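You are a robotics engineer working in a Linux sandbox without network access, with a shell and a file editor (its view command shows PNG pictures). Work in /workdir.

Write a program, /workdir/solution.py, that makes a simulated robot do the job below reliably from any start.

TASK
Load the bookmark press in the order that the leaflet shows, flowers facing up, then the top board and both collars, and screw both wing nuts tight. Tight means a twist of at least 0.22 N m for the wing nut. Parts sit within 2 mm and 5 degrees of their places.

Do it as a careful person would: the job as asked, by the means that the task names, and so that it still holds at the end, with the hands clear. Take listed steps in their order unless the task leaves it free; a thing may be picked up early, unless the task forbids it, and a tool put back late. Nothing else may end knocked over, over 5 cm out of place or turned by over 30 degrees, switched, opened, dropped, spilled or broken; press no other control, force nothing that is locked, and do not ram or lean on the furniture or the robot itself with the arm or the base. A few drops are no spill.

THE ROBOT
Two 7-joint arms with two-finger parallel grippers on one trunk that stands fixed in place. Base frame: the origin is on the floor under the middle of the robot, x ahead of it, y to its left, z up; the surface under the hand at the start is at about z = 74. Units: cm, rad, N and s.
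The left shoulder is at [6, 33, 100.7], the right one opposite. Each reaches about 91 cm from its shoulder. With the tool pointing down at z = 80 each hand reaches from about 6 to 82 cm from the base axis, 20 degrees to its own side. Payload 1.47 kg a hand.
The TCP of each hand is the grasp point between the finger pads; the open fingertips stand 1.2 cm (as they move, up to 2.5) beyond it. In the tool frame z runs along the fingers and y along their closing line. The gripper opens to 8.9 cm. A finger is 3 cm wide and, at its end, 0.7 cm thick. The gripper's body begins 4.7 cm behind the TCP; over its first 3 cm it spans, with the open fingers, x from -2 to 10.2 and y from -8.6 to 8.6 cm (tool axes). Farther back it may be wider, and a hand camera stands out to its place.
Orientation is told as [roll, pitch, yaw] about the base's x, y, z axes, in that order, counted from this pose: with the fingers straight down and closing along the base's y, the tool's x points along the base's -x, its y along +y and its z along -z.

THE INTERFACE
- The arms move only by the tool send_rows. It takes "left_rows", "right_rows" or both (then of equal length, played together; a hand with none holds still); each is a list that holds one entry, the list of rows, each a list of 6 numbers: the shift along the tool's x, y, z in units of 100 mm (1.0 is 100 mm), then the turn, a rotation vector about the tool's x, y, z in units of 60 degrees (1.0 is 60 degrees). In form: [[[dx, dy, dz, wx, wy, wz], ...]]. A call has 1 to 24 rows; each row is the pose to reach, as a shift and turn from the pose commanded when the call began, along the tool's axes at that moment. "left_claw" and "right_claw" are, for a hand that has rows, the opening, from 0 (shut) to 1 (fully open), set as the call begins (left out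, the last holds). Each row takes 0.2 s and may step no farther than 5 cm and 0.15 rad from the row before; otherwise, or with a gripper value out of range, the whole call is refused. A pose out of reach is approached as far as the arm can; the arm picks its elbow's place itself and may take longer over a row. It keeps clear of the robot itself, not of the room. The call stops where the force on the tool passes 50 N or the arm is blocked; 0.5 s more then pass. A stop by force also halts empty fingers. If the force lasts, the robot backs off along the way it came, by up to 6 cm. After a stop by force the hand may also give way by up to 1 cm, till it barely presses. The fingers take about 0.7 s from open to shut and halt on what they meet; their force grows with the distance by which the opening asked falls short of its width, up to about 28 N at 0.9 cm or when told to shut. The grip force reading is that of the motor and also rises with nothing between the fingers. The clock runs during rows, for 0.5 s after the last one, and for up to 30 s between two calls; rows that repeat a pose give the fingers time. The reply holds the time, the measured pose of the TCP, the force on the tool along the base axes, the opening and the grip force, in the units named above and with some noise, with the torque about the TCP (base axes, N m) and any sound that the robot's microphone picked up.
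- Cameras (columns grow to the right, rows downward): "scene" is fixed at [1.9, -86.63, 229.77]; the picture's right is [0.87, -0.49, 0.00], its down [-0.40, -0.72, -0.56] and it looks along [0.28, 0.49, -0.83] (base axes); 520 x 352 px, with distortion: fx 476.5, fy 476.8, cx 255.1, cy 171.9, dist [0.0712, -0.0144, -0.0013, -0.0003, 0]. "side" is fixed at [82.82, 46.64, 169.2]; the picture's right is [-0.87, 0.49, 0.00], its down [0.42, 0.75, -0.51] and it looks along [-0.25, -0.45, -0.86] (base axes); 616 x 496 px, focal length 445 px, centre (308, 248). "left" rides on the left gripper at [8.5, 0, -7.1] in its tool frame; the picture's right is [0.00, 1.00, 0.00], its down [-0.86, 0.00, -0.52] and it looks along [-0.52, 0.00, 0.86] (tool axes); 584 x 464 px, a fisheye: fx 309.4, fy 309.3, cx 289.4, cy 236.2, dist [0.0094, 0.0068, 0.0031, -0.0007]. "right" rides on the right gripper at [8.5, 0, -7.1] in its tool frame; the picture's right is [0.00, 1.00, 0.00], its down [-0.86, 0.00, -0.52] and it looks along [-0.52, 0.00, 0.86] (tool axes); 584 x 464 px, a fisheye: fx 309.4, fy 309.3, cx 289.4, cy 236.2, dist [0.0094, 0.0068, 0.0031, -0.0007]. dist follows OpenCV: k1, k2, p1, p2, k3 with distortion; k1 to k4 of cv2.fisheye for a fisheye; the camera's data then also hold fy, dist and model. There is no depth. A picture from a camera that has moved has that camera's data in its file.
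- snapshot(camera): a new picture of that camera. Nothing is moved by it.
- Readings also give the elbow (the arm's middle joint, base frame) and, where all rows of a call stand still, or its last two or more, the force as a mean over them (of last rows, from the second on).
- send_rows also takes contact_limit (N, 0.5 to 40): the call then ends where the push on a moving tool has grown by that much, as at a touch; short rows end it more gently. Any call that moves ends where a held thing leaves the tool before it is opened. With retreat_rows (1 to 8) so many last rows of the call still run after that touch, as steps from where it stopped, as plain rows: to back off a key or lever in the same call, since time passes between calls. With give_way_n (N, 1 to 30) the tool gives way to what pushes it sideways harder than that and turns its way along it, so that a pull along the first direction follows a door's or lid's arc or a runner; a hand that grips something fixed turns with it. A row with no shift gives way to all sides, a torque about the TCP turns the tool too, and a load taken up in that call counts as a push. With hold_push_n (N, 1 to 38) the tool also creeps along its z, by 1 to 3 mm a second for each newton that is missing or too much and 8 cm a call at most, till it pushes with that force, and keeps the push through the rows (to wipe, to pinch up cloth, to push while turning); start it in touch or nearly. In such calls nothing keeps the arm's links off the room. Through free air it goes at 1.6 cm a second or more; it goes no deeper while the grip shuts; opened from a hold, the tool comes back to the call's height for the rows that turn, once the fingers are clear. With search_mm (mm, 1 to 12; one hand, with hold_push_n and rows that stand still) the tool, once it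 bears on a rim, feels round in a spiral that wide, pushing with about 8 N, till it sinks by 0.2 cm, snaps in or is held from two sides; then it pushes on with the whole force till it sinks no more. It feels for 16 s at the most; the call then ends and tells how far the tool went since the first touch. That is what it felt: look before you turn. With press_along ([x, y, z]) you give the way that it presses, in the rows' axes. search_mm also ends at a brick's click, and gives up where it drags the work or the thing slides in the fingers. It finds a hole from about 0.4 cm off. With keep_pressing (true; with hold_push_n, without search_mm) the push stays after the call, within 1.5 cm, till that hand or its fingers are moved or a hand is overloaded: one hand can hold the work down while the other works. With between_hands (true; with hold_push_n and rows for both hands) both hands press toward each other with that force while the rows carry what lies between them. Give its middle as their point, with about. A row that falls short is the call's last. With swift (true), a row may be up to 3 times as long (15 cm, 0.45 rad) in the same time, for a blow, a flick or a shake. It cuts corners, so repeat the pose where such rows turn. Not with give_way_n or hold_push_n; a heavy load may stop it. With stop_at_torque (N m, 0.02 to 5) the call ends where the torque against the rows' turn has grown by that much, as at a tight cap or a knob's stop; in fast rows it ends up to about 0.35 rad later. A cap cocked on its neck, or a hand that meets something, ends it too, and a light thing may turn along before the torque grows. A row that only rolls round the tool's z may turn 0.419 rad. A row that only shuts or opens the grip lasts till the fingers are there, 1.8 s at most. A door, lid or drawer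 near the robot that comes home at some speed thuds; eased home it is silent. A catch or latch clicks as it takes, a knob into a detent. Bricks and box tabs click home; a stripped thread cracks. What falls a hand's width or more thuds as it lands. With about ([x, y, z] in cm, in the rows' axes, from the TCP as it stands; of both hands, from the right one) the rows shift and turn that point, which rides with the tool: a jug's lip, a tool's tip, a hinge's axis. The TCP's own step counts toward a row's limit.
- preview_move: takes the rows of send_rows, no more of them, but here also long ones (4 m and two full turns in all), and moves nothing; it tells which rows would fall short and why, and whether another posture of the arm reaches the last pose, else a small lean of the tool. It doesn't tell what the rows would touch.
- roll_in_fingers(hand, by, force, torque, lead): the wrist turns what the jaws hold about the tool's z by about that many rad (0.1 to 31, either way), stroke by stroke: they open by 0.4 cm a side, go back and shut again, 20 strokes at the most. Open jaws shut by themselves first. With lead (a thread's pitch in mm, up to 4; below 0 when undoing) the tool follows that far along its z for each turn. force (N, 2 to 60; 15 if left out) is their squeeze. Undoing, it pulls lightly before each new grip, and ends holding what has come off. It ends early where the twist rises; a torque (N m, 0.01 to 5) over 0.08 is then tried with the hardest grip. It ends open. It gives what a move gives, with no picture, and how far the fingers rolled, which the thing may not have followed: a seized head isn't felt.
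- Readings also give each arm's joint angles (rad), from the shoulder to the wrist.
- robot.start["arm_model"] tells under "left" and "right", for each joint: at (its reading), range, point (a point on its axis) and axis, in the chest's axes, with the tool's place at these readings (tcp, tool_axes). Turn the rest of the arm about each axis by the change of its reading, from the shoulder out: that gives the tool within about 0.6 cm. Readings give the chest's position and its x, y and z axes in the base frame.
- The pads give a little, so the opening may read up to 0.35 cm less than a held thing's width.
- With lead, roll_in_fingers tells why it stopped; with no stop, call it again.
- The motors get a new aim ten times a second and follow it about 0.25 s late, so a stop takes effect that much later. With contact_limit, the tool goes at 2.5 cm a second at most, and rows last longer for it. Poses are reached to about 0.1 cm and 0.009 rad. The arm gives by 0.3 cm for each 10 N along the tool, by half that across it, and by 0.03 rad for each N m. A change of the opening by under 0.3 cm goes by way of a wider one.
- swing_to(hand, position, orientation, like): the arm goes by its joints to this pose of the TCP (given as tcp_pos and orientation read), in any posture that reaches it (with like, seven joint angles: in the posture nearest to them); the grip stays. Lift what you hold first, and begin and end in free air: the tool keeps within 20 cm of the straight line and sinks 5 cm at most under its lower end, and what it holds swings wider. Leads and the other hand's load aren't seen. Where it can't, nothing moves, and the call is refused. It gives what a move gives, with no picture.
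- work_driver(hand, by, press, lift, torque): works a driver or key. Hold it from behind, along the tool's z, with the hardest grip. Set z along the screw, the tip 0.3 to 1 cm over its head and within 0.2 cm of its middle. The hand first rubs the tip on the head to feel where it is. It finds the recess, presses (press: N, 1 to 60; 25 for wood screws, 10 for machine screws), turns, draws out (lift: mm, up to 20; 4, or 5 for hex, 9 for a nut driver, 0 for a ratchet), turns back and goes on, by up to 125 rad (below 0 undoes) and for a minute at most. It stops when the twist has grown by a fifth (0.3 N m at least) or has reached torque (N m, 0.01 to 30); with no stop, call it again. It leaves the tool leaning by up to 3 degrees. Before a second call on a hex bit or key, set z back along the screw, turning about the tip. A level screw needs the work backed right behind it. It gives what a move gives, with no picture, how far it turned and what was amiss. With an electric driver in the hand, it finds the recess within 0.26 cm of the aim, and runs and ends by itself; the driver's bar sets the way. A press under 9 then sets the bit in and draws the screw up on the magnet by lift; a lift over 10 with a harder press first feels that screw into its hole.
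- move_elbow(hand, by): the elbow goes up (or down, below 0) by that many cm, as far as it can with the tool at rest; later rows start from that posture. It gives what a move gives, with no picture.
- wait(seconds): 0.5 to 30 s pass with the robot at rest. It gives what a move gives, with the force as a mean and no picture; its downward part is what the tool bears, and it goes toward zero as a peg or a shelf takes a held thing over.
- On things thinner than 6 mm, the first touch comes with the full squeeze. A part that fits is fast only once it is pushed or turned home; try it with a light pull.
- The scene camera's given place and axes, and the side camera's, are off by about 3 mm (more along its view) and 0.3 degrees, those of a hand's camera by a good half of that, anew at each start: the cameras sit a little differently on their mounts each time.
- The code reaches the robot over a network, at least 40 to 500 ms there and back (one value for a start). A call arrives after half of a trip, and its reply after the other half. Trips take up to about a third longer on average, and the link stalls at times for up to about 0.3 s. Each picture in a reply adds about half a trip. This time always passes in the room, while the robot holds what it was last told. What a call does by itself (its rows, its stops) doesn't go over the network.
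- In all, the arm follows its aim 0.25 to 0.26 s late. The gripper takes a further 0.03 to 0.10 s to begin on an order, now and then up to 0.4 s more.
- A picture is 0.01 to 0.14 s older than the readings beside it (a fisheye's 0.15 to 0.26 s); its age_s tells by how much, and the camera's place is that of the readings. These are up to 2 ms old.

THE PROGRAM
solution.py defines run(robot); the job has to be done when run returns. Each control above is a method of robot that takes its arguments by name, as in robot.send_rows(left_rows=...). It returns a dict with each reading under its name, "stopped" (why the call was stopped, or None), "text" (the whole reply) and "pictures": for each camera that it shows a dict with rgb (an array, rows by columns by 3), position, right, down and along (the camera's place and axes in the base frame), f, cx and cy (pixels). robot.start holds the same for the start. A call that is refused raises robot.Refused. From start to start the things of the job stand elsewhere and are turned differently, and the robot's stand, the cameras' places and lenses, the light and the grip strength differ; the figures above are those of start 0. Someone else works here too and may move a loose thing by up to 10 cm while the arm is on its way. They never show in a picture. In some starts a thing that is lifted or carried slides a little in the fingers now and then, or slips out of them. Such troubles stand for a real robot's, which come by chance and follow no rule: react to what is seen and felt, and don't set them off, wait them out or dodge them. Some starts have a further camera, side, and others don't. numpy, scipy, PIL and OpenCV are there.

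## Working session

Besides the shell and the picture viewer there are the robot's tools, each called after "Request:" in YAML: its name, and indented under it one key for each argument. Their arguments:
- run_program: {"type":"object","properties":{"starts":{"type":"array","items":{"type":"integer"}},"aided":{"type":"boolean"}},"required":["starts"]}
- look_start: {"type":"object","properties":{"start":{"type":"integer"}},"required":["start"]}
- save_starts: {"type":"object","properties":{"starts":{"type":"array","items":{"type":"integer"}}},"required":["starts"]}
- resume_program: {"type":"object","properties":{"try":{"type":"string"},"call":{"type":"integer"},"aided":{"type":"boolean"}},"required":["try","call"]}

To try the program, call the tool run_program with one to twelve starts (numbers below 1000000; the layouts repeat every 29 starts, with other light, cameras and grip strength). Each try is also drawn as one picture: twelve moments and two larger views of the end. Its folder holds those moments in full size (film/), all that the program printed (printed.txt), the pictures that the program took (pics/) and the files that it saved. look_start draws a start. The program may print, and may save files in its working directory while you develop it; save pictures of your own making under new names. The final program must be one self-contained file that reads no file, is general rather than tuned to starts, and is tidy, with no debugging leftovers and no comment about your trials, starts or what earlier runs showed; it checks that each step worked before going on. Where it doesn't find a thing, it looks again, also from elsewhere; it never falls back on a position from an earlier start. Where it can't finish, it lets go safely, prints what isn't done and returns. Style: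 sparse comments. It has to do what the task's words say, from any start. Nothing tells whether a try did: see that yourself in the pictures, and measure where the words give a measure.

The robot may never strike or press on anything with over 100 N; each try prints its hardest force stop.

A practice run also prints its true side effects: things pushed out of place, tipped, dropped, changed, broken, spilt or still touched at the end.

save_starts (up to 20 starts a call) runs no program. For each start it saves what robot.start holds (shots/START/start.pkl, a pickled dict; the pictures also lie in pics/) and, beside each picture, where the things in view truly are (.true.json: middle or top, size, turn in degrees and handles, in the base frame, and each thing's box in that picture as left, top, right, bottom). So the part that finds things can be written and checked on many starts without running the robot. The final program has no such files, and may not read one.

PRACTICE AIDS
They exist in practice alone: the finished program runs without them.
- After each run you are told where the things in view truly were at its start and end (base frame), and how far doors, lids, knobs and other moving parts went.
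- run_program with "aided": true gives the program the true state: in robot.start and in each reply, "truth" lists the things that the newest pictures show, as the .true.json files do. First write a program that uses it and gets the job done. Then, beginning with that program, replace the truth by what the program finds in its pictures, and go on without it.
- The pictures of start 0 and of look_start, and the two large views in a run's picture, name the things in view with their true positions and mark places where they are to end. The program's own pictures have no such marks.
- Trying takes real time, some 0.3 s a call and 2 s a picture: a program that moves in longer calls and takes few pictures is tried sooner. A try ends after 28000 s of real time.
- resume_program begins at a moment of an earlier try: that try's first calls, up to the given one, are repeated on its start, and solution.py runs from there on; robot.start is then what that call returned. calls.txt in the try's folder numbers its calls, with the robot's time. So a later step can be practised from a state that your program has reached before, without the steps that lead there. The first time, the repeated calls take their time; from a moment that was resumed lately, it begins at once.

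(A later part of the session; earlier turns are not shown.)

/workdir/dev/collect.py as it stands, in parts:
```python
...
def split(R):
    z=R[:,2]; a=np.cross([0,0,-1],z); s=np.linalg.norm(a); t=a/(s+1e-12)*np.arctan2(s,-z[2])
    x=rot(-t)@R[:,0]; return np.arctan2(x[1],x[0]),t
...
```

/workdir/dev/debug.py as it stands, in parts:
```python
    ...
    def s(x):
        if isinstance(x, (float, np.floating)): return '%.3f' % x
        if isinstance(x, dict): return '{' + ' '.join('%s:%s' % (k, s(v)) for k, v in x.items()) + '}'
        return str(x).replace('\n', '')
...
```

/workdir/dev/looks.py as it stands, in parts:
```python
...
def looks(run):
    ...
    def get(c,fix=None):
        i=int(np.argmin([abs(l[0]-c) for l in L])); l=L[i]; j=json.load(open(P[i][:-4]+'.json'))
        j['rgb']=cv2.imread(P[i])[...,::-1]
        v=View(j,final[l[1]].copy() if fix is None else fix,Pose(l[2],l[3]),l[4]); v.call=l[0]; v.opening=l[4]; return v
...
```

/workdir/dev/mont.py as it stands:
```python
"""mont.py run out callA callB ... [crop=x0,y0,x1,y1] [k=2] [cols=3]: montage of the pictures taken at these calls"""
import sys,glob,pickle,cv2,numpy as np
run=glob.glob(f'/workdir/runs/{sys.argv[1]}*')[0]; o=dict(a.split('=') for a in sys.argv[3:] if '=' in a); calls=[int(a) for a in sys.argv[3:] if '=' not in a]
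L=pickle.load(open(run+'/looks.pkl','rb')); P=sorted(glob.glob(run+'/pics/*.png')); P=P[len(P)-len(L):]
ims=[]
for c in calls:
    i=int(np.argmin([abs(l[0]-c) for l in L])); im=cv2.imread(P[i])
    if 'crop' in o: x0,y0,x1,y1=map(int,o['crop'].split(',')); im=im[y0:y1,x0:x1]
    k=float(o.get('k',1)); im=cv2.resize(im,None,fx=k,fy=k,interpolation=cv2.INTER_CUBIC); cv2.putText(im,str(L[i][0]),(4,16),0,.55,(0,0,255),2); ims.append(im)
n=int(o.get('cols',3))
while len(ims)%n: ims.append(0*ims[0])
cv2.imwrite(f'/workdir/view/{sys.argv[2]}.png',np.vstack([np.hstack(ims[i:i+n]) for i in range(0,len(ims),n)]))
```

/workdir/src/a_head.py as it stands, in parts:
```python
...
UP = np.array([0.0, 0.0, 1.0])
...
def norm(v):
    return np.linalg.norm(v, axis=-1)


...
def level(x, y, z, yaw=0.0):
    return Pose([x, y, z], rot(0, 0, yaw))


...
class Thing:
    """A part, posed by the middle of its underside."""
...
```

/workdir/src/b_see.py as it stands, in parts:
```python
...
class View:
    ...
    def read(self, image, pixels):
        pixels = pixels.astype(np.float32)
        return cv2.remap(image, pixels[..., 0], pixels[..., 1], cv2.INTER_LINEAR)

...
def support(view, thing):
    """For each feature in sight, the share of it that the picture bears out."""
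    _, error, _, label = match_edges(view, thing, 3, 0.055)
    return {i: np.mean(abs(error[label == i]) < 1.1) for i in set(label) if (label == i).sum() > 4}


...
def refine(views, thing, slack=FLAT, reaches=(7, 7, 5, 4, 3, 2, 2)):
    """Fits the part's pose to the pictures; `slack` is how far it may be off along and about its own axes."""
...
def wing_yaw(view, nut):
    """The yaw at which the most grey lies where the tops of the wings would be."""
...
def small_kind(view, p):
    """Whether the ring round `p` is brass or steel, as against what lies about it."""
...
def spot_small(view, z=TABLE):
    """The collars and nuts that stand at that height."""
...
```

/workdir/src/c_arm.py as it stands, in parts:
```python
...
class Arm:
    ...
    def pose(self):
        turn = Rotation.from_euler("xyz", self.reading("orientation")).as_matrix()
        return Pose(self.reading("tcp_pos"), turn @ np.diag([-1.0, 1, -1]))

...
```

```bash
cd /workdir && for r in 016_start106 016_start88 016_start92 016_start93 017_start118 017_start124; do echo == $r; grep -B7 -E "caught" runs/$r/log.txt | grep -E "mv|caught|tip" | cut -c1-150; done | head -90; sed -n '/def debug_move/,/^def /p' dev/*.py | head -30
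```

```text
== 016_start106
[92]  mv r 9 [53.02  6.11 78.65] err [-0.01  0.04 -0.09] op 5.19 F [-0.1  0.2  0. ] Tz -0.02 sag 0.14 J7 1.31  
[94]  mv r 10 [44.96 -8.38 84.63] err [ 0.22 -0.26  0.11] op 5.19 F [-0.5  0.1  0.2] Tz 0.00 sag 0.04 J7 0.82  
[95] tip [ 0.022 -0.136 -0.   ] 0.310 0.500
[96]  mv r 9 [44.87 -8.45 83.58] err [ 0.13 -0.18  1.48] op 5.19 F [-0.4  0.3  1.7] Tz 0.01 sag 0.04 J7 0.82 {contact_limit:2.500} stopped in row 6 (r
[98] caught -0.014 [ 0.018 -0.023  0.004] [-0.    -0.002  0.002]
[341]  mv l 9 [51.18  3.8  78.79] err [ 0.01 -0.06  0.03] op 5.19 F [ 0.8  0.4 -0.3] Tz -0.01 sag 0.30 J7 -0.34  
[343]  mv l 10 [44.79 -8.37 84.62] err [ 0.07 -0.26  0.06] op 5.19 F [ 0.3  0.6 -0.1] Tz 0.00 sag 0.34 J7 0.34  
[344] tip [ 0.003 -0.067 -0.001] 0.809 0.450
[345]  mv l 8 [44.81 -8.3  83.56] err [ 0.09 -0.11  1.37] op 5.19 F [ 0.9 -0.5  0.2] Tz -0.01 sag 0.34 J7 0.33 {contact_limit:2.500} stopped in row 6 
[347] caught -0.102 [-0.009  0.014 -0.   ] [-0.  0. -0.]
[366]  mv r 9 [ 40.94 -23.77  78.8 ] err [-0.02  0.19  0.04] op 5.18 F [-0.5 -0.6  0.7] Tz -0.02 sag 0.00 J7 -1.32  
[368]  mv r 19 [44.93 -7.95 84.44] err [ 0.    0.09 -0.03] op 5.18 F [0.  0.  0.8] Tz -0.01 sag 0.04 J7 0.84  
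[369] tip [-0.086 -0.033 -0.001] 0.760 0.600
[370]  mv r 8 [44.79 -7.96 83.53] err [-0.09  0.15  1.41] op 5.18 F [ 0.   0.  -0.3] Tz 0.02 sag 0.04 J7 0.84 {contact_limit:2.500} stopped in row 6 (
[372] caught -0.081 [0.007 0.006 0.01 ] [-0.    -0.001  0.   ]
== 016_start88
[241]  mv l 9 [63.41  4.49 81.75] err [ 0.03 -0.04 -0.08] op 5.21 F [0.7 0.5 0.5] Tz 0.02 sag 0.10 J7 -0.74  
[243]  mv l 17 [62.47 11.68 84.42] err [-0.08 -0.02 -0.07] op 5.21 F [-0.1  0.5 -0.5] Tz -0.01 sag 0.05 J7 0.47  
[244] tip [-0.057  0.067 -0.001] 1.150 0.900
[245]  mv l 8 [62.46 11.83 83.51] err [-0.03  0.04  1.39] op 5.21 F [0.5 0.4 0.2] Tz -0.01 sag 0.07 J7 0.46 {contact_limit:2.500} stopped in row 5 (le
[247] caught -0.038 [-0.036  0.025  0.05 ] [0.    0.001 0.   ]
[264]  mv l 9 [62.09 -8.99 78.75] err [0.05 0.   0.  ] op 5.20 F [ 0.2  0.6 -0.5] Tz -0.01 sag 0.01 J7 0.64  
[266]  mv l 11 [62.42 11.72 84.46] err [-0.03 -0.16  0.01] op 5.20 F [-0.2  0.3  0.8] Tz 0.00 sag 0.04 J7 0.50  
[267] tip [ 0.06  -0.147 -0.001] 1.243 0.950
[268]  mv l 9 [62.5  11.59 83.51] err [ 0.   -0.1   1.42] op 5.20 F [0.6 0.4 0. ] Tz 0.01 sag 0.04 J7 0.50 {contact_limit:2.500} stopped in row 6 (lef
[270] caught -0.052 [0.009 0.011 0.027] [-0.    -0.001  0.   ]
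== 016_start92
[88]  mv r 24 [ 48.4  -14.9   85.58] err [ 0.16  0.1  -0.  ] op 5.19 F [0.2 0.3 0.7] Tz 0.01 sag 0.02 J7 -0.73  
[89]  mv r 14 [45.47 -8.   84.06] err [ 0.13  0.09 -0.04] op 5.19 F [-0.2  0.3  0.5] Tz 0.01 sag 0.06 J7 -1.34  
[90] tip [ 0.003 -0.006 -0.001] 1.018 1.000
[91]  mv r 9 [45.61 -8.09 83.12] err [0.16 0.02 1.45] op 5.19 F [-0.2  0.9 -0.2] Tz 0.01 sag 0.07 J7 -1.34 {contact_limit:2.500} stopped in row 6 (rig
[93] caught -0.016 [ 0.012 -0.001  0.022] [ 0.    -0.001  0.   ]
[238]  mv l 9 [49.52  4.82 79.12] err [0.2  0.26 0.05] op 5.21 F [0.3 0.1 0.7] Tz 0.01 sag 0.27 J7 -1.05  
[240]  mv l 14 [45.43 -7.51 84.18] err [0.1  0.31 0.04] op 5.21 F [ 1.3 -0.6 -0.3] Tz 0.03 sag 0.27 J7 -0.58  
[241] tip [ 0.026 -0.003 -0.001] 0.455 0.650
[242]  mv l 9 [45.5  -7.55 83.19] err [0.16 0.23 1.47] op 5.21 F [-0.6  0.2  2.4] Tz 0.01 sag 0.28 J7 -0.59 {contact_limit:2.500} stopped in row 6 (le
[244] caught -0.026 [ 0.045  0.011 -0.005] [-0.    -0.001  0.   ]
[451]  mv l 9 [65.58 17.23 80.31] err [0.03 0.14 0.02] op 5.20 F [ 0.3 -0.1 -0.8] Tz -0.04 sag 0.01 J7 -1.20  
[453]  mv l 19 [45.49 -7.86 84.71] err [ 0.12  0.05 -0.01] op 5.20 F [-0.2  0.  -1. ] Tz 0.03 sag 0.04 J7 -0.33  
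[454] tip [ 0.029 -0.005 -0.001] 1.179 1.000
[455]  mv l 8 [45.5  -7.88 83.81] err [0.13 0.04 1.47] op 5.20 F [-0.7  0.  -0.7] Tz -0.05 sag 0.05 J7 -0.33 {contact_limit:2.500} stopped in row 5 (l
[457] caught -0.012 [-0.005  0.034  0.017] [-0.    -0.001 -0.   ]
== 016_start93
[166]  mv r 24 [38.18  9.01 83.91] err [ 0.07  0.09 -0.09] op 5.20 F [-0.9  0.1  0. ] Tz -0.01 sag 0.58 J7 0.80  
[167]  mv r 1 [38.18  9.   83.91] err [ 0.07  0.08 -0.09] op 5.20 F [ 0.   0.5 -0.6] Tz -0.02 sag 0.57 J7 0.80  
[168] tip [ 0.011  0.011 -0.001] 0.274 0.550
[169]  mv r 9 [38.21  9.02 83.13] err [0.2  0.09 1.53] op 5.20 F [ 0.1  0.1 -0.1] Tz 0.03 sag 0.58 J7 0.81 {contact_limit:2.500} stopped in row 6 (rig
[171] caught 0.018 [ 0.02   0.011 -0.009] [ 0. -0. -0.]
[175]  mv r 11 [38.21  9.01 83.98] err [ 0.17  0.07 -0.03] op 5.20 F [-0.3  0.   0.1] Tz 0.00 sag 0.55 J7 0.79  
[176] tip [ 0.001  0.001 -0.001] 0.495 0.750
[177]  mv r 9 [38.25  8.94 83.09] err [ 0.19 -0.    1.49] op 5.20 F [0.4 0.2 0.7] Tz 0.01 sag 0.57 J7 0.81 {contact_limit:2.500} stopped in row 6 (rig
[179] caught -0.009 [-0.006 -0.006  0.015] [0. 0. 0.]
[183]  mv r 11 [38.13  8.8  84.01] err [ 0.07 -0.1   0.02] op 5.20 F [-0.1 -0.4 -0.1] Tz -0.01 sag 0.55 J7 0.79  
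[184] tip [-0.023  0.019 -0.   ] 0.087 0.500
[185]  mv r 8 [38.23  8.83 83.12] err [ 0.19 -0.06  1.52] op 5.20 F [0.3 0.8 0.3] Tz -0.05 sag 0.56 J7 0.80 {contact_limit:2.500} stopped in row 5 (ri
[187] caught 0.001 [ 0.009 -0.008 -0.006] [ 0.  0. -0.]
== 017_start118
[74]  mv r 24 [63.96 -2.82 85.54] err [-0.03 -0.06 -0.05] op 5.20 F [0.1 0.  0. ] Tz 0.02 sag 0.21 J7 -0.68  
[75]  mv r 7 [63.96 -2.86 84.09] err [-0.03 -0.1   0.02] op 5.20 F [-0.4  0.4 -0.3] Tz 0.01 sag 0.22 J7 -0.68  
[76] tip [-0.022 -0.069  0.   ] 0.408 0.650
[77]  mv r 9 [64.15 -2.89 83.05] err [ 0.03 -0.1   1.4 ] op 5.20 F [0.2 0.7 1.1] Tz 0.00 sag 0.20 J7 -0.68 {contact_limit:2.500} stopped in row 6 (rig
[79] caught -0.097 [ 0.004  0.029 -0.019] [-0.    -0.001  0.   ]
== 017_start124
[84]  mv l 9 [55.66 22.33 79.54] err [-0.04  0.01 -0.04] op 5.20 F [-0.3 -0.1 -1.2] Tz 0.00 sag 0.15 J7 -1.57  
[86]  mv l 23 [35.47 -5.29 84.08] err [-0.05  0.16 -0.01] op 5.20 F [ 0.7 -1.  -0.4] Tz -0.02 sag 0.05 J7 0.83  
[87] tip [-0.    -0.028 -0.001] 1.316 1.000
[88]  mv l 9 [35.34 -5.38 83.17] err [-0.13  0.14  1.47] op 5.20 F [ 0.   0.6 -0.1] Tz 0.00 sag 0.07 J7 0.83 {contact_limit:2.500} stopped in row 6 (l
[90] caught -0.038 [ 0.033 -0.006 -0.03 ] [ 0. -0. -0.]
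def debug_move(arm, poses, o):
    r = arm.reply
    debug(' mv', arm.side[0], len(poses), arm.pose.p.round(2), 'err', (arm.pose.p - poses[-1].p).round(2), 'op %.2f' % arm.opening, 'F', arm.reading('ft_force'), 'Tz %.2f' % arm.reading('wrist_torque')[2], 'sag %.2f' % arm.elbow_sag, 'J7 %.2f' % arm.reading('joint angles')[6], {k: v for k, v in o.items()} or '', (r['stopped'] or '')[:90])
def debug_look(arm):
```

```bash
cd /workdir && cat > /tmp/ac.py <<'EOF'
import re,glob,numpy as np
pat=re.compile(r'\[(\d+)\]  mv (\w) (\d+) \[([^\]]+)\] err \[([^\]]+)\] op ([\d.]+) F \[([^\]]+)\].*J7 (\S+) (.*)')
pairs=[];allerr={}
for f in sorted(glob.glob('runs/01[5-7]*/log.txt')):
    prev=None; E=[]
    for l in open(f):
        m=pat.match(l)
        if not m: continue
        c=int(m[1]);p=np.array(m[4].split(),float);e=np.array(m[5].split(),float);F=np.array(m[7].split(),float)
        cur=dict(c=c,a=m[2],n=int(m[3]),p=p,e=e,op=float(m[6]),F=F,rest=m[9],j=float(m[8]))
        ok='hold_push' not in cur['rest'] and np.linalg.norm(F)<2.5 and abs(e[:2]).max()<0.6
        if ok and 'stopped' not in cur['rest']: E.append(e)
        if prev and ok and prev['a']==cur['a']:
            pairs.append((np.linalg.norm((p-prev['p'])[:2]),abs(p[2]-prev['p'][2]),cur['n'],*prev['e'][:2],*e[:2],'contact' in cur['rest'],abs(cur['j']-prev['j']),c-prev['c'],p[2]))
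        prev=cur if ok and 'stopped' not in cur['rest'] else None
    E=np.array(E); print(f[5:18],E.std(0).round(3),end=' | ')
P=np.array(pairs,float);print()
def rep(name,s):
    a=P[s][:,3:5].ravel();b=P[s][:,5:7].ravel();k=a@b/(a@a)
    print(name,s.sum(),'k %.2f'%k,'prev sd %.3f next sd %.3f resid %.3f'%(a.std(),b.std(),(b-k*a).std()))
rep('all',P[:,0]>=0)
rep('still',(P[:,0]<.5)&(P[:,1]<.3)&(P[:,8]<.1))
rep('short vertical',(P[:,0]<.5)&(P[:,1]>.3)&(P[:,1]<2.6)&(P[:,8]<.1))
rep('short vertical contact',(P[:,0]<.5)&(P[:,1]>.3)&(P[:,1]<2.6)&(P[:,8]<.1)&(P[:,7]>0))
rep('short vertical contact low',(P[:,0]<.5)&(P[:,1]>.3)&(P[:,1]<2.6)&(P[:,8]<.1)&(P[:,7]>0)&(P[:,10]<79))
rep('short vertical contact at tips',(P[:,0]<.5)&(P[:,1]>.3)&(P[:,1]<2.6)&(P[:,8]<.1)&(P[:,7]>0)&(P[:,10]>81))
rep('long vertical',(P[:,0]<.5)&(P[:,1]>2.6)&(P[:,8]<.1))
rep('long',(P[:,0]>8))
EOF
python /tmp/ac.py
```

```text
015_start51/l [0.078 0.062 0.207] | 015_start57/l [0.085 0.093 0.127] | 015_start58/l [0.044 0.049 0.052] | 015_start60/l [0.05  0.068 0.053] | 015_start62/l [0.073 0.055 0.059] | 015_start65/l [0.033 0.038 0.033] | 015_start66/l [0.048 0.045 0.046] | 015_start68/l [0.049 0.052 0.048] | 015_start69/l [0.041 0.04  0.067] | 015_start70/l [0.054 0.043 0.043] | 015_start71/l [0.059 0.061 0.07 ] | 015_start75/l [0.058 0.05  0.135] | 016_start106/ [0.097 0.089 0.101] | 016_start109/ [0.067 0.074 0.174] | 016_start123/ [0.035 0.035 0.042] | 016_start125/ [0.054 0.053 0.172] | 016_start128/ [0.07  0.065 0.096] | 016_start129/ [0.079 0.074 0.165] | 016_start79/l [0.058 0.052 0.157] | 016_start84/l [0.082 0.089 0.062] | 016_start88/l [0.053 0.07  0.06 ] | 016_start90/l [0.058 0.056 0.093] | 016_start92/l [0.069 0.094 0.079] | 016_start93/l [0.087 0.081 0.082] | 017_start117/ [0.04  0.036 0.047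] | 017_start118/ [0.088 0.071 0.087] | 017_start120/ [0.09  0.075 0.081] | 017_start124/ [0.073 0.078 0.075] | 017_start126/ [0.066 0.055 0.066] | 017_start127/ [0.078 0.083 0.067] | 017_start130/ [0.063 0.064 0.053] | 017_start132/ [0.073 0.066 0.068] | 017_start133/ [0.047 0.044 0.045] | 017_start171/ [0.059 0.063 0.059] | 017_start173/ [0.057 0.098 0.073] | 017_start181/ [0.078 0.085 0.083] | 
all 7489 k 0.52 prev sd 0.069 next sd 0.069 resid 0.059
still 1743 k 0.81 prev sd 0.075 next sd 0.069 resid 0.032
short vertical 1959 k 0.48 prev sd 0.064 next sd 0.063 resid 0.055
short vertical contact 957 k 0.49 prev sd 0.064 next sd 0.064 resid 0.056
short vertical contact low 525 k 0.55 prev sd 0.065 next sd 0.067 resid 0.056
short vertical contact at tips 311 k 0.43 prev sd 0.064 next sd 0.062 resid 0.056
long vertical 1082 k 0.45 prev sd 0.067 next sd 0.065 resid 0.057
long 1451 k 0.22 prev sd 0.064 next sd 0.077 resid 0.076
```

```bash
cd /workdir && cat >> /tmp/ac.py <<'EOF'
print()
D=np.hypot(P[:,0],P[:,1])
for lo,hi in ((0,.05),(.05,.15),(.15,.3),(.3,.6),(.6,1),(1,1.5),(1.5,2.5),(2.5,4),(4,8)):
    s=(D>=lo)&(D<hi)&(P[:,8]<.1)
    if s.sum()>5: rep('dist %.2f-%.2f rows %.1f'%(lo,hi,P[s,2].mean()),s)
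for n in range(1,12):
    s=(P[:,2]==n)&(D<3)&(P[:,8]<.1)
    if s.sum()>5: rep('rows %d dist %.2f'%(n,D[s].mean()),s)
s=(D<.3)&(P[:,8]>1); rep('roll',s)
EOF
python /tmp/ac.py | tail -22; sed -n 1,60p runs/017_start181/log.txt | grep mv | cut -c1-120 | tail -12
```

```text
long 1451 k 0.22 prev sd 0.064 next sd 0.077 resid 0.076

dist 0.00-0.05 rows 3.8 1111 k 0.90 prev sd 0.070 next sd 0.065 resid 0.015
dist 0.05-0.15 rows 3.3 379 k 0.71 prev sd 0.082 next sd 0.073 resid 0.045
dist 0.15-0.30 rows 2.4 194 k 0.72 prev sd 0.081 next sd 0.075 resid 0.048
dist 0.30-0.60 rows 4.3 299 k 0.69 prev sd 0.078 next sd 0.076 resid 0.054
dist 0.60-1.00 rows 6.6 134 k 0.57 prev sd 0.077 next sd 0.073 resid 0.058
dist 1.00-1.50 rows 6.0 235 k 0.40 prev sd 0.067 next sd 0.061 resid 0.054
dist 1.50-2.50 rows 7.5 1122 k 0.44 prev sd 0.062 next sd 0.062 resid 0.055
dist 2.50-4.00 rows 8.8 1045 k 0.45 prev sd 0.069 next sd 0.064 resid 0.057
dist 4.00-8.00 rows 8.2 617 k 0.38 prev sd 0.063 next sd 0.064 resid 0.059
rows 1 dist 0.06 43 k 0.74 prev sd 0.093 next sd 0.081 resid 0.043
rows 2 dist 0.25 500 k 0.75 prev sd 0.081 next sd 0.077 resid 0.048
rows 3 dist 0.22 26 k 0.80 prev sd 0.059 next sd 0.069 resid 0.048
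rows 4 dist 0.03 1276 k 0.84 prev sd 0.071 next sd 0.064 resid 0.023
rows 5 dist 1.36 283 k 0.56 prev sd 0.063 next sd 0.064 resid 0.053
rows 6 dist 1.61 238 k 0.39 prev sd 0.067 next sd 0.063 resid 0.057
rows 7 dist 1.29 398 k 0.47 prev sd 0.075 next sd 0.069 resid 0.060
rows 8 dist 2.18 408 k 0.53 prev sd 0.073 next sd 0.070 resid 0.058
rows 9 dist 2.42 682 k 0.42 prev sd 0.059 next sd 0.057 resid 0.052
rows 11 dist 0.49 12 k 0.46 prev sd 0.119 next sd 0.081 resid 0.060
roll 226 k 0.61 prev sd 0.066 next sd 0.070 resid 0.057
[37]  mv r 9 [ 73.83 -24.99  79.64] err [ 0.04 -0.06  0.06] op 5.19 F [-0.3 -0.1  0. ] Tz -0.03 sag 0.45 J7 -0.86  
[39]  mv r 23 [57.65  8.8  84.15] err [-0.04 -0.02  0.03] op 5.19 F [0.3 0.4 0.9] Tz 0.00 sag 0.26 J7 1.24  
[41]  mv r 8 [57.72  8.81 81.71] err [ 0.04  0.   -0.03] op 5.19 F [ 0.8  0.2 -0.1] Tz 0.00 sag 0.26 J7 1.25 {contact_li
[43]  mv r 11 [57.59  8.8  77.99] err [-0.09 -0.01  0.02] op 5.19 F [ 0.2  0.4 -0.7] Tz 0.00 sag 0.27 J7 1.26 {contact_l
[44]  mv r 4 [57.59  8.81 77.99] err [-0.08  0.    0.01] op 6.76 F [ 0.2 -0.1  0.4] Tz 0.01 sag 0.27 J7 1.26 {right_claw
[45]  mv r 8 [57.68  8.75 85.84] err [-0.05 -0.02  0.05] op 8.87 F [-0.3  0.5  0.5] Tz -0.02 sag 0.24 J7 1.24 {right_cla
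[47]  mv r 18 [ 58.65 -18.72  82.08] err [ 0.02 -0.06 -0.01] op 8.87 F [0.1 0.7 0.1] Tz -0.02 sag 0.32 J7 -0.65 {right_c
[49]  mv r 9 [ 58.6  -18.64  78.62] err [-0.03  0.03  0.03] op 6.71 F [ 0.6  0.8 -0.3] Tz -0.01 sag 0.35 J7 -0.62 {right
[50]  mv r 5 [ 58.52 -18.56  77.11] err [-0.11  0.11  0.02] op 6.71 F [ 0.3 -0.4 -0.8] Tz -0.01 sag 0.32 J7 -0.61 {conta
[51]  mv r 4 [ 58.53 -18.56  77.13] err [-0.09  0.1   0.04] op 5.20 F [0.3 0.2 0. ] Tz 0.03 sag 0.32 J7 -0.61 {right_cla
[52]  mv r 9 [ 58.63 -18.7   79.68] err [ 0.01 -0.04  0.09] op 5.20 F [-0.5 -0.6 -0.5] Tz -0.06 sag 0.33 J7 -0.64  
[54]  mv r 23 [57.73  8.82 84.05] err [-0.04 -0.01 -0.05] op 5.20 F [ 0.  -0.2 -0.5] Tz -0.01 sag 0.26 J7 1.25  
```

```bash
cd /workdir && cat > /tmp/ac2.py <<'EOF'
import re,glob,numpy as np
pat=re.compile(r'\[(\d+)\]  mv (\w) (\d+) \[([^\]]+)\] err \[([^\]]+)\] op ([\d.]+) F \[([^\]]+)\].*J7 (\S+) (.*)')
S=[]
for f in sorted(glob.glob('runs/01[5-7]*/log.txt')):
    seq={'l':[],'r':[]}
    for l in open(f):
        m=pat.match(l)
        if not m: continue
        p=np.array(m[4].split(),float);e=np.array(m[5].split(),float);F=np.array(m[7].split(),float)
        seq[m[2]].append(dict(n=int(m[3]),p=p,e=e,op=float(m[6]),F=F,rest=m[9],j=float(m[8])))
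    S+=list(seq.values())
def ev(g,decay,glong):
    out=[];tips=[]
    for s in S:
        c=np.zeros(2);prev=None
        for m in s:
            d=np.linalg.norm(m['p']-prev['p']) if prev else 9
            c=c*np.exp(-d/decay)
            e=m['e'][:2]-c
            good='hold_push' not in m['rest'] and np.linalg.norm(m['F'])<3 and abs(m['e'][:2]).max()<.6
            if good and 'contact' in m['rest']:
                out.append(e)
                if m['p'][2]>81 and 5.1<m['op']<5.3 and '2.5' in m['rest']: tips.append(e)
            if good and d>.05: c=c+(glong if d>6 else g)*e
            if not good: c=c*0
            prev=m
    o=np.array(out);t=np.array(tips);r=np.linalg.norm(t,axis=1)
    return 'g %.1f decay %d glong %.1f: sd %.4f tips %.4f  >.15 %.3f >.2 %.3f'%(g,decay,glong,o.std(),t.std(),(r>.15).mean(),(r>.2).mean())
print(ev(0,99,0))
for decay in (10,30,999):
    for g in (.2,.35,.5):
        for gl in (.2,.35,.5): print(ev(g,decay,gl))
EOF
python /tmp/ac2.py
```

```text
g 0.0 decay 99 glong 0.0: sd 0.0651 tips 0.0629  >.15 0.071 >.2 0.017
g 0.2 decay 10 glong 0.2: sd 0.0580 tips 0.0585  >.15 0.059 >.2 0.004
g 0.2 decay 10 glong 0.3: sd 0.0570 tips 0.0576  >.15 0.034 >.2 0.000
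g 0.2 decay 10 glong 0.5: sd 0.0566 tips 0.0579  >.15 0.029 >.2 0.000
g 0.3 decay 10 glong 0.2: sd 0.0568 tips 0.0581  >.15 0.059 >.2 0.004
g 0.3 decay 10 glong 0.3: sd 0.0560 tips 0.0573  >.15 0.034 >.2 0.000
g 0.3 decay 10 glong 0.5: sd 0.0557 tips 0.0575  >.15 0.029 >.2 0.000
g 0.5 decay 10 glong 0.2: sd 0.0564 tips 0.0580  >.15 0.050 >.2 0.004
g 0.5 decay 10 glong 0.3: sd 0.0558 tips 0.0572  >.15 0.034 >.2 0.000
g 0.5 decay 10 glong 0.5: sd 0.0557 tips 0.0573  >.15 0.029 >.2 0.000
g 0.2 decay 30 glong 0.2: sd 0.0563 tips 0.0570  >.15 0.042 >.2 0.004
g 0.2 decay 30 glong 0.3: sd 0.0557 tips 0.0569  >.15 0.029 >.2 0.000
g 0.2 decay 30 glong 0.5: sd 0.0561 tips 0.0583  >.15 0.034 >.2 0.000
g 0.3 decay 30 glong 0.2: sd 0.0555 tips 0.0567  >.15 0.034 >.2 0.004
g 0.3 decay 30 glong 0.3: sd 0.0552 tips 0.0567  >.15 0.029 >.2 0.004
g 0.3 decay 30 glong 0.5: sd 0.0555 tips 0.0579  >.15 0.038 >.2 0.000
g 0.5 decay 30 glong 0.2: sd 0.0559 tips 0.0568  >.15 0.034 >.2 0.004
g 0.5 decay 30 glong 0.3: sd 0.0556 tips 0.0567  >.15 0.029 >.2 0.004
g 0.5 decay 30 glong 0.5: sd 0.0559 tips 0.0578  >.15 0.034 >.2 0.000
g 0.2 decay 999 glong 0.2: sd 0.0569 tips 0.0577  >.15 0.042 >.2 0.004
g 0.2 decay 999 glong 0.3: sd 0.0569 tips 0.0583  >.15 0.034 >.2 0.004
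g 0.2 decay 999 glong 0.5: sd 0.0578 tips 0.0601  >.15 0.055 >.2 0.004
g 0.3 decay 999 glong 0.2: sd 0.0568 tips 0.0588  >.15 0.034 >.2 0.004
g 0.3 decay 999 glong 0.3: sd 0.0565 tips 0.0586  >.15 0.034 >.2 0.004
g 0.3 decay 999 glong 0.5: sd 0.0570 tips 0.0597  >.15 0.063 >.2 0.004
g 0.5 decay 999 glong 0.2: sd 0.0576 tips 0.0600  >.15 0.046 >.2 0.008
g 0.5 decay 999 glong 0.3: sd 0.0571 tips 0.0592  >.15 0.050 >.2 0.004
g 0.5 decay 999 glong 0.5: sd 0.0573 tips 0.0598  >.15 0.055 >.2 0.004
```

```bash
cd /workdir && grep -A6 -B3 -E "LOST (nut|board)" runs/017_start181/log.txt | tail -22 | cut -c1-200; grep -A9 -B3 "LOST board" runs/017_start127/log.txt runs/017_start173/log.txt | grep -E "seen|search|LOST" | cut -c1-220; python dev/mont.py 017_start181 a 510 514 518 cols=3; for r in 016_start88 016_start128; do grep -A22 -E "\] drag" runs/$r/log.txt | grep -E "drag|searched|hold_push" | cut -c1-200; done
```

```text
[269]  mv l 16 [75.89 19.35 95.99] err [ 0.08  0.07 -0.01] op 8.86 F [ 0.1 -0.2 -0.1] Tz -0.02 sag 0.04 J7 0.00 {left_claw:1.000} 
[271]  mv l 8 [ 71.79  16.8  100.04] err [0.08 0.05 0.04] op 8.86 F [ 0.5 -0.2  1. ] Tz -0.01 sag 0.01 J7 0.07 {left_claw:1.000} 
[273]  mv l 8 [ 73.05  23.17 100.08] err [ 0.08 -0.    0.08] op 8.86 F [ 0.2  0.3 -0.6] Tz -0.03 sag 0.02 J7 -0.05 {left_claw:1.000} 
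[274] searched board [(array([81.178, 18.4  , 74.182]), np.float64(0.004644759653539099), np.float64(1.0))]
[274] fetch board [81.178 18.4   74.182] left False cost 3.350 skew 0.200 [0.155 0.031 2.887]
[275]  mv l 19 [81.1  18.59 82.07] err [-0.04  0.02  0.  ] op 8.86 F [-0.1  0.5  0.5] Tz 0.00 sag 0.35 J7 -1.42 {left_claw:1.000} 
--
[508] DONE nut
[508] fetch nut [74.743 13.442 74.   ] left True cost 0.000 skew 0.000 [-0.    -0.     2.727]
[509]  mv l 12 [74.77 13.34 81.56] err [ 0.03 -0.1  -0.17] op 8.86 F [ 0.6  0.4 -0.8] Tz 0.00 sag 0.15 J7 0.13 {left_claw:1.000} 
[510] LOST nut [74.743 13.442 74.   ]
[511]  mv l 10 [70.72 14.57 95.89] err [ 0.02 -0.02 -0.11] op 8.86 F [ 0.3 -0.1 -0.2] Tz -0.01 sag 0.11 J7 0.05 {left_claw:1.000} 
[512] searched nut [(array([74.701, 13.503, 74.   ]), np.float64(4.907442651946015e-05), np.float32(0.930505))]
[512] fetch nut [74.701 13.503 74.   ] left True cost 0.000 skew 0.000 [-0.    -0.     2.727]
[513]  mv l 10 [74.75 13.46 81.6 ] err [ 0.05 -0.04 -0.13] op 8.86 F [1.2 0.6 0.4] Tz 0.03 sag 0.22 J7 0.09 {left_claw:1.000} 
[514] LOST nut [74.701 13.503 74.   ]
[515]  mv l 10 [70.81 14.66 95.84] err [ 0.15  0.01 -0.16] op 8.86 F [-0.2  0.1  0.1] Tz -0.01 sag 0.11 J7 0.05 {left_claw:1.000} 
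[516] searched nut [(array([74.655, 13.485, 74.   ]), np.float64(3.838997816117405e-05), np.float32(0.9362316))]
[516] fetch nut [74.655 13.485 74.   ] left True cost 0.000 skew 0.000 [-0.    -0.     2.727]
[517]  mv l 10 [74.63 13.49 81.66] err [-0.02  0.   -0.07] op 8.86 F [-0.6  0.1  0.8] Tz 0.02 sag 0.08 J7 0.11 {left_claw:1.000} 
[519]  mv l 8 [74.65 13.49 79.96] err [-0.02 -0.03 -0.07] op 3.37 F [ 0.3 -0.2 -0.2] Tz -0.03 sag 0.13 J7 0.11 {left_claw:0.384} 
[520]  mv l 10 [74.59 13.48 76.6 ] err [-0.08 -0.04 -0.13] op 3.37 F [ 0.  -0.2 -0.5] Tz 0.02 sag 0.13 J7 0.11 {contact_limit:4.000} 
runs/017_start127/log.txt-[164] seen board [72.32  21.717 75.325] [ 0.097 -0.192  0.124] dyaw 0.002 tilt 0.036 {0:0.938 1:0.143 2:0.938 3:0.000 4:0.000 5:0.167}
runs/017_start127/log.txt:[164] LOST board [72.223 21.909 75.202]
runs/017_start127/log.txt-[170] searched board [(array([72.381, 19.897, 75.219]), np.float64(0.00035348151149977515), np.float64(0.9982638888888888))]
runs/017_start127/log.txt-[172] seen board [72.325 19.844 75.344] [-0.056 -0.053  0.125] dyaw -0.001 tilt 0.004 {0:1.000 1:1.000 2:1.000 3:1.000 4:1.000 5:0.917}
runs/017_start173/log.txt-[210] seen board [72.029 34.029 74.624] [ 0.194 -0.39  -0.578] dyaw -0.076 tilt 0.108 {0:0.188 1:0.286 2:0.125 3:1.000 4:0.000 5:0.167}
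runs/017_start173/log.txt:[210] LOST board [71.836 34.42  75.202]
runs/017_start173/log.txt-[216] searched board [(array([71.755, 34.175, 75.285]), np.float64(0.050854455886067976), np.float64(0.9814814814814815))]
runs/017_start173/log.txt-[221] seen board [71.751 34.152 75.358] [-0.004 -0.023  0.073] dyaw 0.000 tilt 0.013 {0:0.969 1:1.000 2:1.000 3:1.000 4:1.000 5:0.500}
[196] drag felt [63.636  2.407 75.3  ] 0.554 0.000 9.000 2.749 -6.500 0 0.000 left [56.181  3.608 74.   ] 0.180
[205]  mv l 23 [50.    2.45 76.51] err [ 0.27 -0.25 -1.82] op 2.03 F [ 2.3 -1.8  5.1] Tz 0.03 sag 0.11 J7 -0.15 {hold_push_n:5 press_along:[0.0, -1.2246467991473532e-16, 1.0]} 
[212] searched felt [(array([63.332,  3.128, 76.204]), np.float64(0.22194692802506963), np.float64(0.9965277777777778))]
[112] drag card [51.548 12.983 74.951] 0.412 6.000 3.000 2.356 0.000 0 0.000 left [43.592 16.505 74.   ] 2.906
[120]  mv l 23 [43.58 16.82 77.19] err [-0.05  0.16 -1.09] op 1.95 F [ 0.2  0.7 -0.5] Tz -0.01 sag 0.03 J7 0.03 {hold_push_n:5 press_along:[0.0, -1.224646799147353e-16, 0.9999999999999999]} 
[127] searched card [(array([50.804, 13.825, 73.992]), np.float64(0.0001948028572284145), np.float64(0.9776976495726496))]
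```

View /workdir/view/a.png

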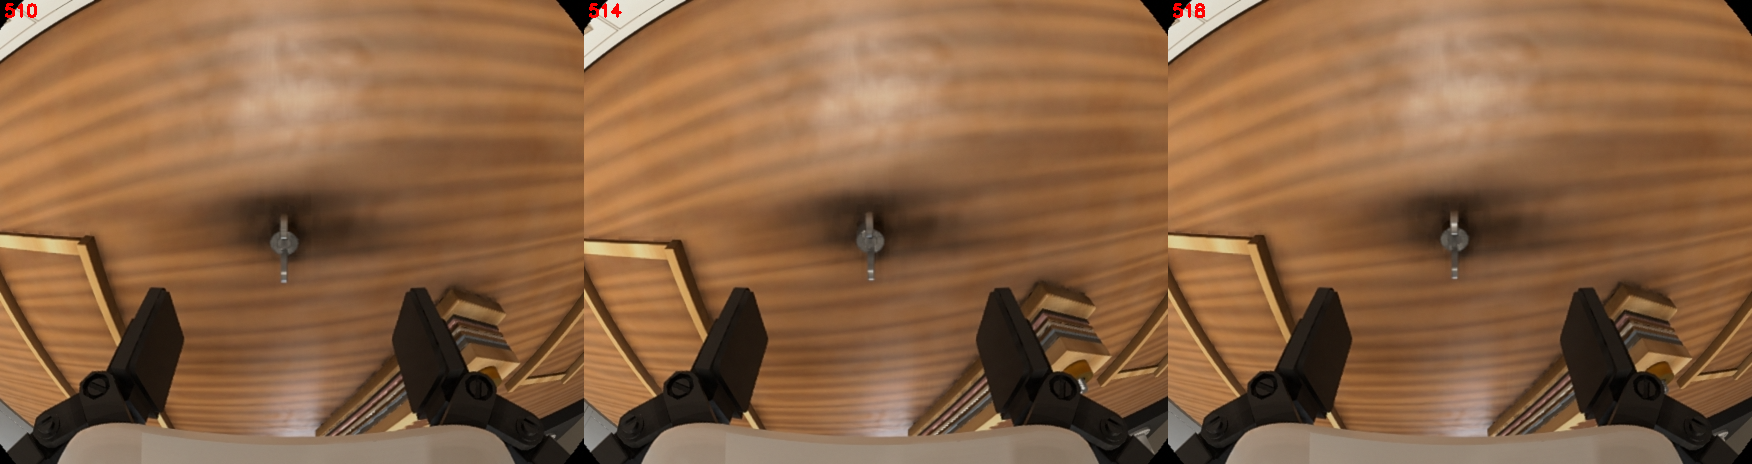

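```bash
cd /workdir && cat dev/looks.py; cat > /tmp/sm.py <<'EOF'
import sys; sys.path.insert(0,'/workdir/dev')
from looks import *
import re,glob
np.set_printoptions(precision=2,suppress=True)
for f in sorted(glob.glob('/workdir/runs/01[5-7]*/log.txt')):
    run=f.split('/')[-2]; L=None; lines=open(f).read().split('\n')
    for i,l in enumerate(lines):
        m=re.match(r'\[(\d+)\] fetch (nut|collar) \[([^\]]+)\]',l)
        if not m: continue
        j=i+1
        calls=[]
        while ' mv' in lines[j] or 'elbow' in lines[j] or 'TEXT' in lines[j]:
            c=int(re.match(r'\[(\d+)\]',lines[j])[1])
            if calls and c>calls[-1]+1: break
            calls.append(c); j+=1
        if not calls: continue
        L=L or looks(run); v=L(calls[-1]+1); p=np.array(m[3].split(),float); kind=m[2]
        found=[t for t in spot_small(v,p[2]) if t.kind==kind and norm((t.pose.p-p)[:2])<1.5]
        part=Thing(kind,level(*p))
        if kind=='nut': part.pose=level(*p,wing_yaw(v,part))
        fit=refine([v],part)
        s=support(v,fit)
        if not found or found[0].score<.7 or s.get(0,0)<.7: print(run,calls[-1]+1,kind,'spot',[round(float(t.score),2) for t in found],'direct',fit.pose.p-p,{k:round(x,2) for k,x in s.items()},small_kind(v,fit.pose.p+.95*UP),flush=True)
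EOF
timeout 550 python /tmp/sm.py
```

```text
import sys; sys.path.insert(0,'/workdir/dev')
from data import *
import json,os
def looks(run):
    run=glob.glob(f'/workdir/runs/{run}*')[0]
    L=pickle.load(open(run+'/looks.pkl','rb')); P=sorted(glob.glob(run+'/pics/*.png')); P=P[len(P)-len(L):]
    final={l[1]:l[5] for l in L}
    def get(c,fix=None):
        i=int(np.argmin([abs(l[0]-c) for l in L])); l=L[i]; j=json.load(open(P[i][:-4]+'.json'))
        j['rgb']=cv2.imread(P[i])[...,::-1]
        v=View(j,final[l[1]].copy() if fix is None else fix,Pose(l[2],l[3]),l[4]); v.call=l[0]; v.opening=l[4]; return v
    get.calls=[l[0] for l in L]; get.dir=run
    return get
def crop(v,ths,centre,half=45,k=5,load=0):
    im=draw(v,ths,k,load); c=((v.pixel(centre)+.5)*k).astype(int); h=half*k
    im=cv2.copyMakeBorder(im,h,h,h,h,cv2.BORDER_CONSTANT); c=np.clip(c,0,[im.shape[1]-2*h,im.shape[0]-2*h]); im=im[c[1]:c[1]+2*h,c[0]:c[0]+2*h].copy()
    cv2.putText(im,str(getattr(v,'call','')),(4,16),0,.55,(0,0,255),2); return im
def sheet(ims,n=4,name='a'):
    ims=list(ims)
    while len(ims)%n: ims.append(0*ims[0])
    cv2.imwrite(f'/workdir/view/{name}.png',np.vstack([np.hstack(ims[i:i+n]) for i in range(0,len(ims),n)]))
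015_start58 35 nut spot [] direct [-0.59  0.14 -0.  ] {np.int64(0): np.float64(0.0), np.int64(1): np.float64(0.0), np.int64(2): np.float64(0.0), np.int64(3): np.float64(0.0)} None
015_start68 33 nut spot [0.64] direct [ 0.    0.04 -0.  ] {np.int64(0): np.float64(1.0), np.int64(1): np.float64(0.9), np.int64(2): np.float64(0.64), np.int64(3): np.float64(0.79)} nut
015_start68 83 nut spot [0.69] direct [ 0.05 -0.06 -0.  ] {np.int64(0): np.float64(0.92), np.int64(1): np.float64(0.6), np.int64(2): np.float64(0.86), np.int64(3): np.float64(0.93)} nut
015_start68 134 nut spot [0.69] direct [ 0.   -0.06 -0.  ] {np.int64(0): np.float64(1.0), np.int64(1): np.float64(0.9), np.int64(2): np.float64(1.0), np.int64(3): np.float64(0.79)} nut
015_start68 146 nut spot [0.7] direct [-0.04 -0.   -0.  ] {np.int64(0): np.float64(0.98), np.int64(1): np.float64(0.9), np.int64(2): np.float64(0.79), np.int64(3): np.float64(0.93)} nut
015_start70 59 nut spot [] direct [ 0.04 -0.16  0.  ] {np.int64(0): np.float64(0.0), np.int64(1): np.float64(0.0), np.int64(2): np.float64(0.0), np.int64(3): np.float64(0.0)} None
015_start75 357 nut spot [0.65] direct [ 0.03 -0.04  0.  ] {np.int64(0): np.float64(1.0), np.int64(1): np.float64(0.7), np.int64(2): np.float64(1.0), np.int64(3): np.float64(1.0)} nut
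016_start128 268 collar spot [] direct [ 0.24  0.11 -0.  ] {np.int64(0): np.float64(0.0), np.int64(1): np.float64(0.0)} None
016_start128 297 collar spot [] direct [0.01 0.11 0.  ] {np.int64(0): np.float64(0.0), np.int64(1): np.float64(0.0)} None
016_start128 324 collar spot [] direct [ 0.14  0.13 -0.  ] {np.int64(0): np.float64(0.12), np.int64(1): np.float64(0.0)} None
016_start128 353 collar spot [] direct [ 0.12  0.12 -0.  ] {np.int64(0): np.float64(0.0), np.int64(1): np.float64(0.0)} None
016_start128 381 collar spot [] direct [0.01 0.32 0.  ] {np.int64(0): np.float64(0.0), np.int64(1): np.float64(0.0)} None
016_start128 409 collar spot [] direct [-0.54  0.21 -0.  ] {np.int64(0): np.float64(0.0), np.int64(1): np.float64(0.0)} None
016_start128 437 collar spot [] direct [-0.01  0.1   0.  ] {np.int64(0): np.float64(0.0), np.int64(1): np.float64(0.0)} None
016_start129 410 nut spot [] direct [0.08 0.07 0.  ] {np.int64(0): np.float64(0.0), np.int64(1): np.float64(0.0), np.int64(2): np.float64(0.0), np.int64(3): np.float64(0.0)} None
016_start84 272 collar spot [] direct [0. 0. 0.] {np.int64(0): np.float64(1.0), np.int64(1): np.float64(1.0)} nut
016_start84 286 collar spot [] direct [0.02 0.01 0.  ] {np.int64(0): np.float64(1.0), np.int64(1): np.float64(1.0)} nut
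016_start88 353 collar spot [] direct [ 0.21 -0.03 -0.  ] {np.int64(0): np.float64(0.03), np.int64(1): np.float64(0.0)} None
016_start88 363 collar spot [] direct [ 0.07 -0.26 -0.  ] {np.int64(0): np.float64(0.09), np.int64(1): np.float64(0.0)} None
016_start88 373 collar spot [] direct [ 0.2  -0.21  0.  ] {np.int64(0): np.float64(0.09), np.int64(1): np.float64(0.0)} None
016_start88 384 collar spot [] direct [ 0.05 -0.24  0.  ] {np.int64(0): np.float64(0.09), np.int64(1): np.float64(0.0)} None
016_start88 394 collar spot [] direct [ 0.07 -0.23  0.  ] {np.int64(0): np.float64(0.06), np.int64(1): np.float64(0.0)} None
016_start88 404 collar spot [] direct [-0.03  0.02  0.  ] {np.int64(0): np.float64(0.03), np.int64(1): np.float64(0.0)} None
016_start88 415 collar spot [] direct [-0.02 -0.15  0.  ] {np.int64(0): np.float64(0.06), np.int64(1): np.float64(0.0)} None
016_start92 492 collar spot [] direct [0.09 0.01 0.  ] {np.int64(0): np.float64(0.0), np.int64(1): np.float64(0.0)} None
016_start93 302 nut spot [0.63] direct [-0.04 -0.   -0.  ] {np.int64(0): np.float64(1.0), np.int64(1): np.float64(0.5), np.int64(2): np.float64(1.0), np.int64(3): np.float64(0.93)} nut
016_start93 435 nut spot [] direct [0.02 0.01 0.  ] {np.int64(0): np.float64(0.0), np.int64(1): np.float64(0.0), np.int64(2): np.float64(0.0), np.int64(3): np.float64(0.0)} None
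016_start93 451 nut spot [0.68] direct [-0.04 -0.02  0.  ] {np.int64(0): np.float64(1.0), np.int64(1): np.float64(0.9), np.int64(2): np.float64(1.0), np.int64(3): np.float64(0.93)} nut
017_start120 489 nut spot [0.64] direct [ 0.05 -0.05 -0.  ] {np.int64(0): np.float64(0.3), np.int64(1): np.float64(0.4), np.int64(2): np.float64(0.29), np.int64(3): np.float64(0.5)} None
017_start120 491 nut spot [0.76] direct [-0.11 -0.05 -0.  ] {np.int64(0): np.float64(0.25), np.int64(1): np.float64(1.0), np.int64(2): np.float64(0.0), np.int64(3): np.float64(0.29)} nut
017_start120 509 nut spot [] direct [ 0.14 -0.02 -0.  ] {np.int64(0): np.float64(0.12), np.int64(1): np.float64(0.0), np.int64(2): np.float64(0.21), np.int64(3): np.float64(1.0)} None
017_start120 517 nut spot [0.79] direct [-0.02  0.04  0.  ] {np.int64(0): np.float64(0.38), np.int64(1): np.float64(0.0), np.int64(2): np.float64(0.43), np.int64(3): np.float64(1.0)} None
017_start120 519 nut spot [0.77] direct [ 0.04 -0.01  0.  ] {np.int64(0): np.float64(0.42), np.int64(1): np.float64(0.1), np.int64(2): np.float64(0.14), np.int64(3): np.float64(0.5)} nut
017_start120 537 nut spot [0.82] direct [ 0.13 -0.01 -0.  ] {np.int64(0): np.float64(0.28), np.int64(1): np.float64(0.2), np.int64(2): np.float64(1.0), np.int64(3): np.float64(0.36)} None
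017_start120 540 nut spot [0.73] direct [ 0.16 -0.   -0.  ] {np.int64(0): np.float64(0.1), np.int64(1): np.float64(0.0), np.int64(2): np.float64(0.43), np.int64(3): np.float64(0.64)} None
017_start120 543 nut spot [0.81] direct [ 0.05 -0.03 -0.  ] {np.int64(0): np.float64(0.28), np.int64(1): np.float64(0.3), np.int64(2): np.float64(0.86), np.int64(3): np.float64(0.14)} None
017_start120 545 nut spot [0.88] direct [ 0.09  0.16 -0.  ] {np.int64(0): np.float64(0.52), np.int64(1): np.float64(0.2), np.int64(2): np.float64(0.5), np.int64(3): np.float64(0.0)} nut
017_start120 547 nut spot [0.69] direct [-0.17 -0.02 -0.  ] {np.int64(0): np.float64(0.32), np.int64(1): np.float64(0.1), np.int64(2): np.float64(0.07), np.int64(3): np.float64(0.29)} None
017_start120 550 nut spot [0.82] direct [0.   0.05 0.  ] {np.int64(0): np.float64(0.25), np.int64(1): np.float64(0.2), np.int64(2): np.float64(0.86), np.int64(3): np.float64(0.64)} None
017_start120 553 nut spot [0.76] direct [-0.06 -0.13 -0.  ] {np.int64(0): np.float64(0.2), np.int64(1): np.float64(0.0), np.int64(2): np.float64(0.43), np.int64(3): np.float64(0.79)} None
017_start120 556 nut spot [0.79] direct [ 0.02 -0.04  0.  ] {np.int64(0): np.float64(0.2), np.int64(1): np.float64(0.5), np.int64(2): np.float64(0.86), np.int64(3): np.float64(0.07)} None
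017_start120 559 nut spot [0.75] direct [ 0.05 -0.04  0.  ] {np.int64(0): np.float64(0.15), np.int64(1): np.float64(0.0), np.int64(2): np.float64(0.43), np.int64(3): np.float64(0.57)} None
017_start120 562 nut spot [0.76] direct [-0.02  0.04  0.  ] {np.int64(0): np.float64(0.38), np.int64(1): np.float64(0.0), np.int64(2): np.float64(1.0), np.int64(3): np.float64(0.5)} None
017_start171 380 nut spot [0.8] direct [ 0.05 -0.1   0.  ] {np.int64(0): np.float64(0.22), np.int64(1): np.float64(0.6), np.int64(2): np.float64(1.0), np.int64(3): np.float64(0.5)} nut
017_start181 510 nut spot [] direct [-0.06  0.05  0.  ] {np.int64(0): np.float64(1.0), np.int64(1): np.float64(0.6), np.int64(2): np.float64(1.0), np.int64(3): np.float64(1.0)} nut
017_start181 514 nut spot [] direct [ 0.02 -0.    0.  ] {np.int64(0): np.float64(1.0), np.int64(1): np.float64(0.7), np.int64(2): np.float64(0.5), np.int64(3): np.float64(1.0)} nut
017_start181 518 nut spot [0.65] direct [0.01 0.03 0.  ] {np.int64(0): np.float64(1.0), np.int64(1): np.float64(0.6), np.int64(2): np.float64(1.0), np.int64(3): np.float64(1.0)} nut
```

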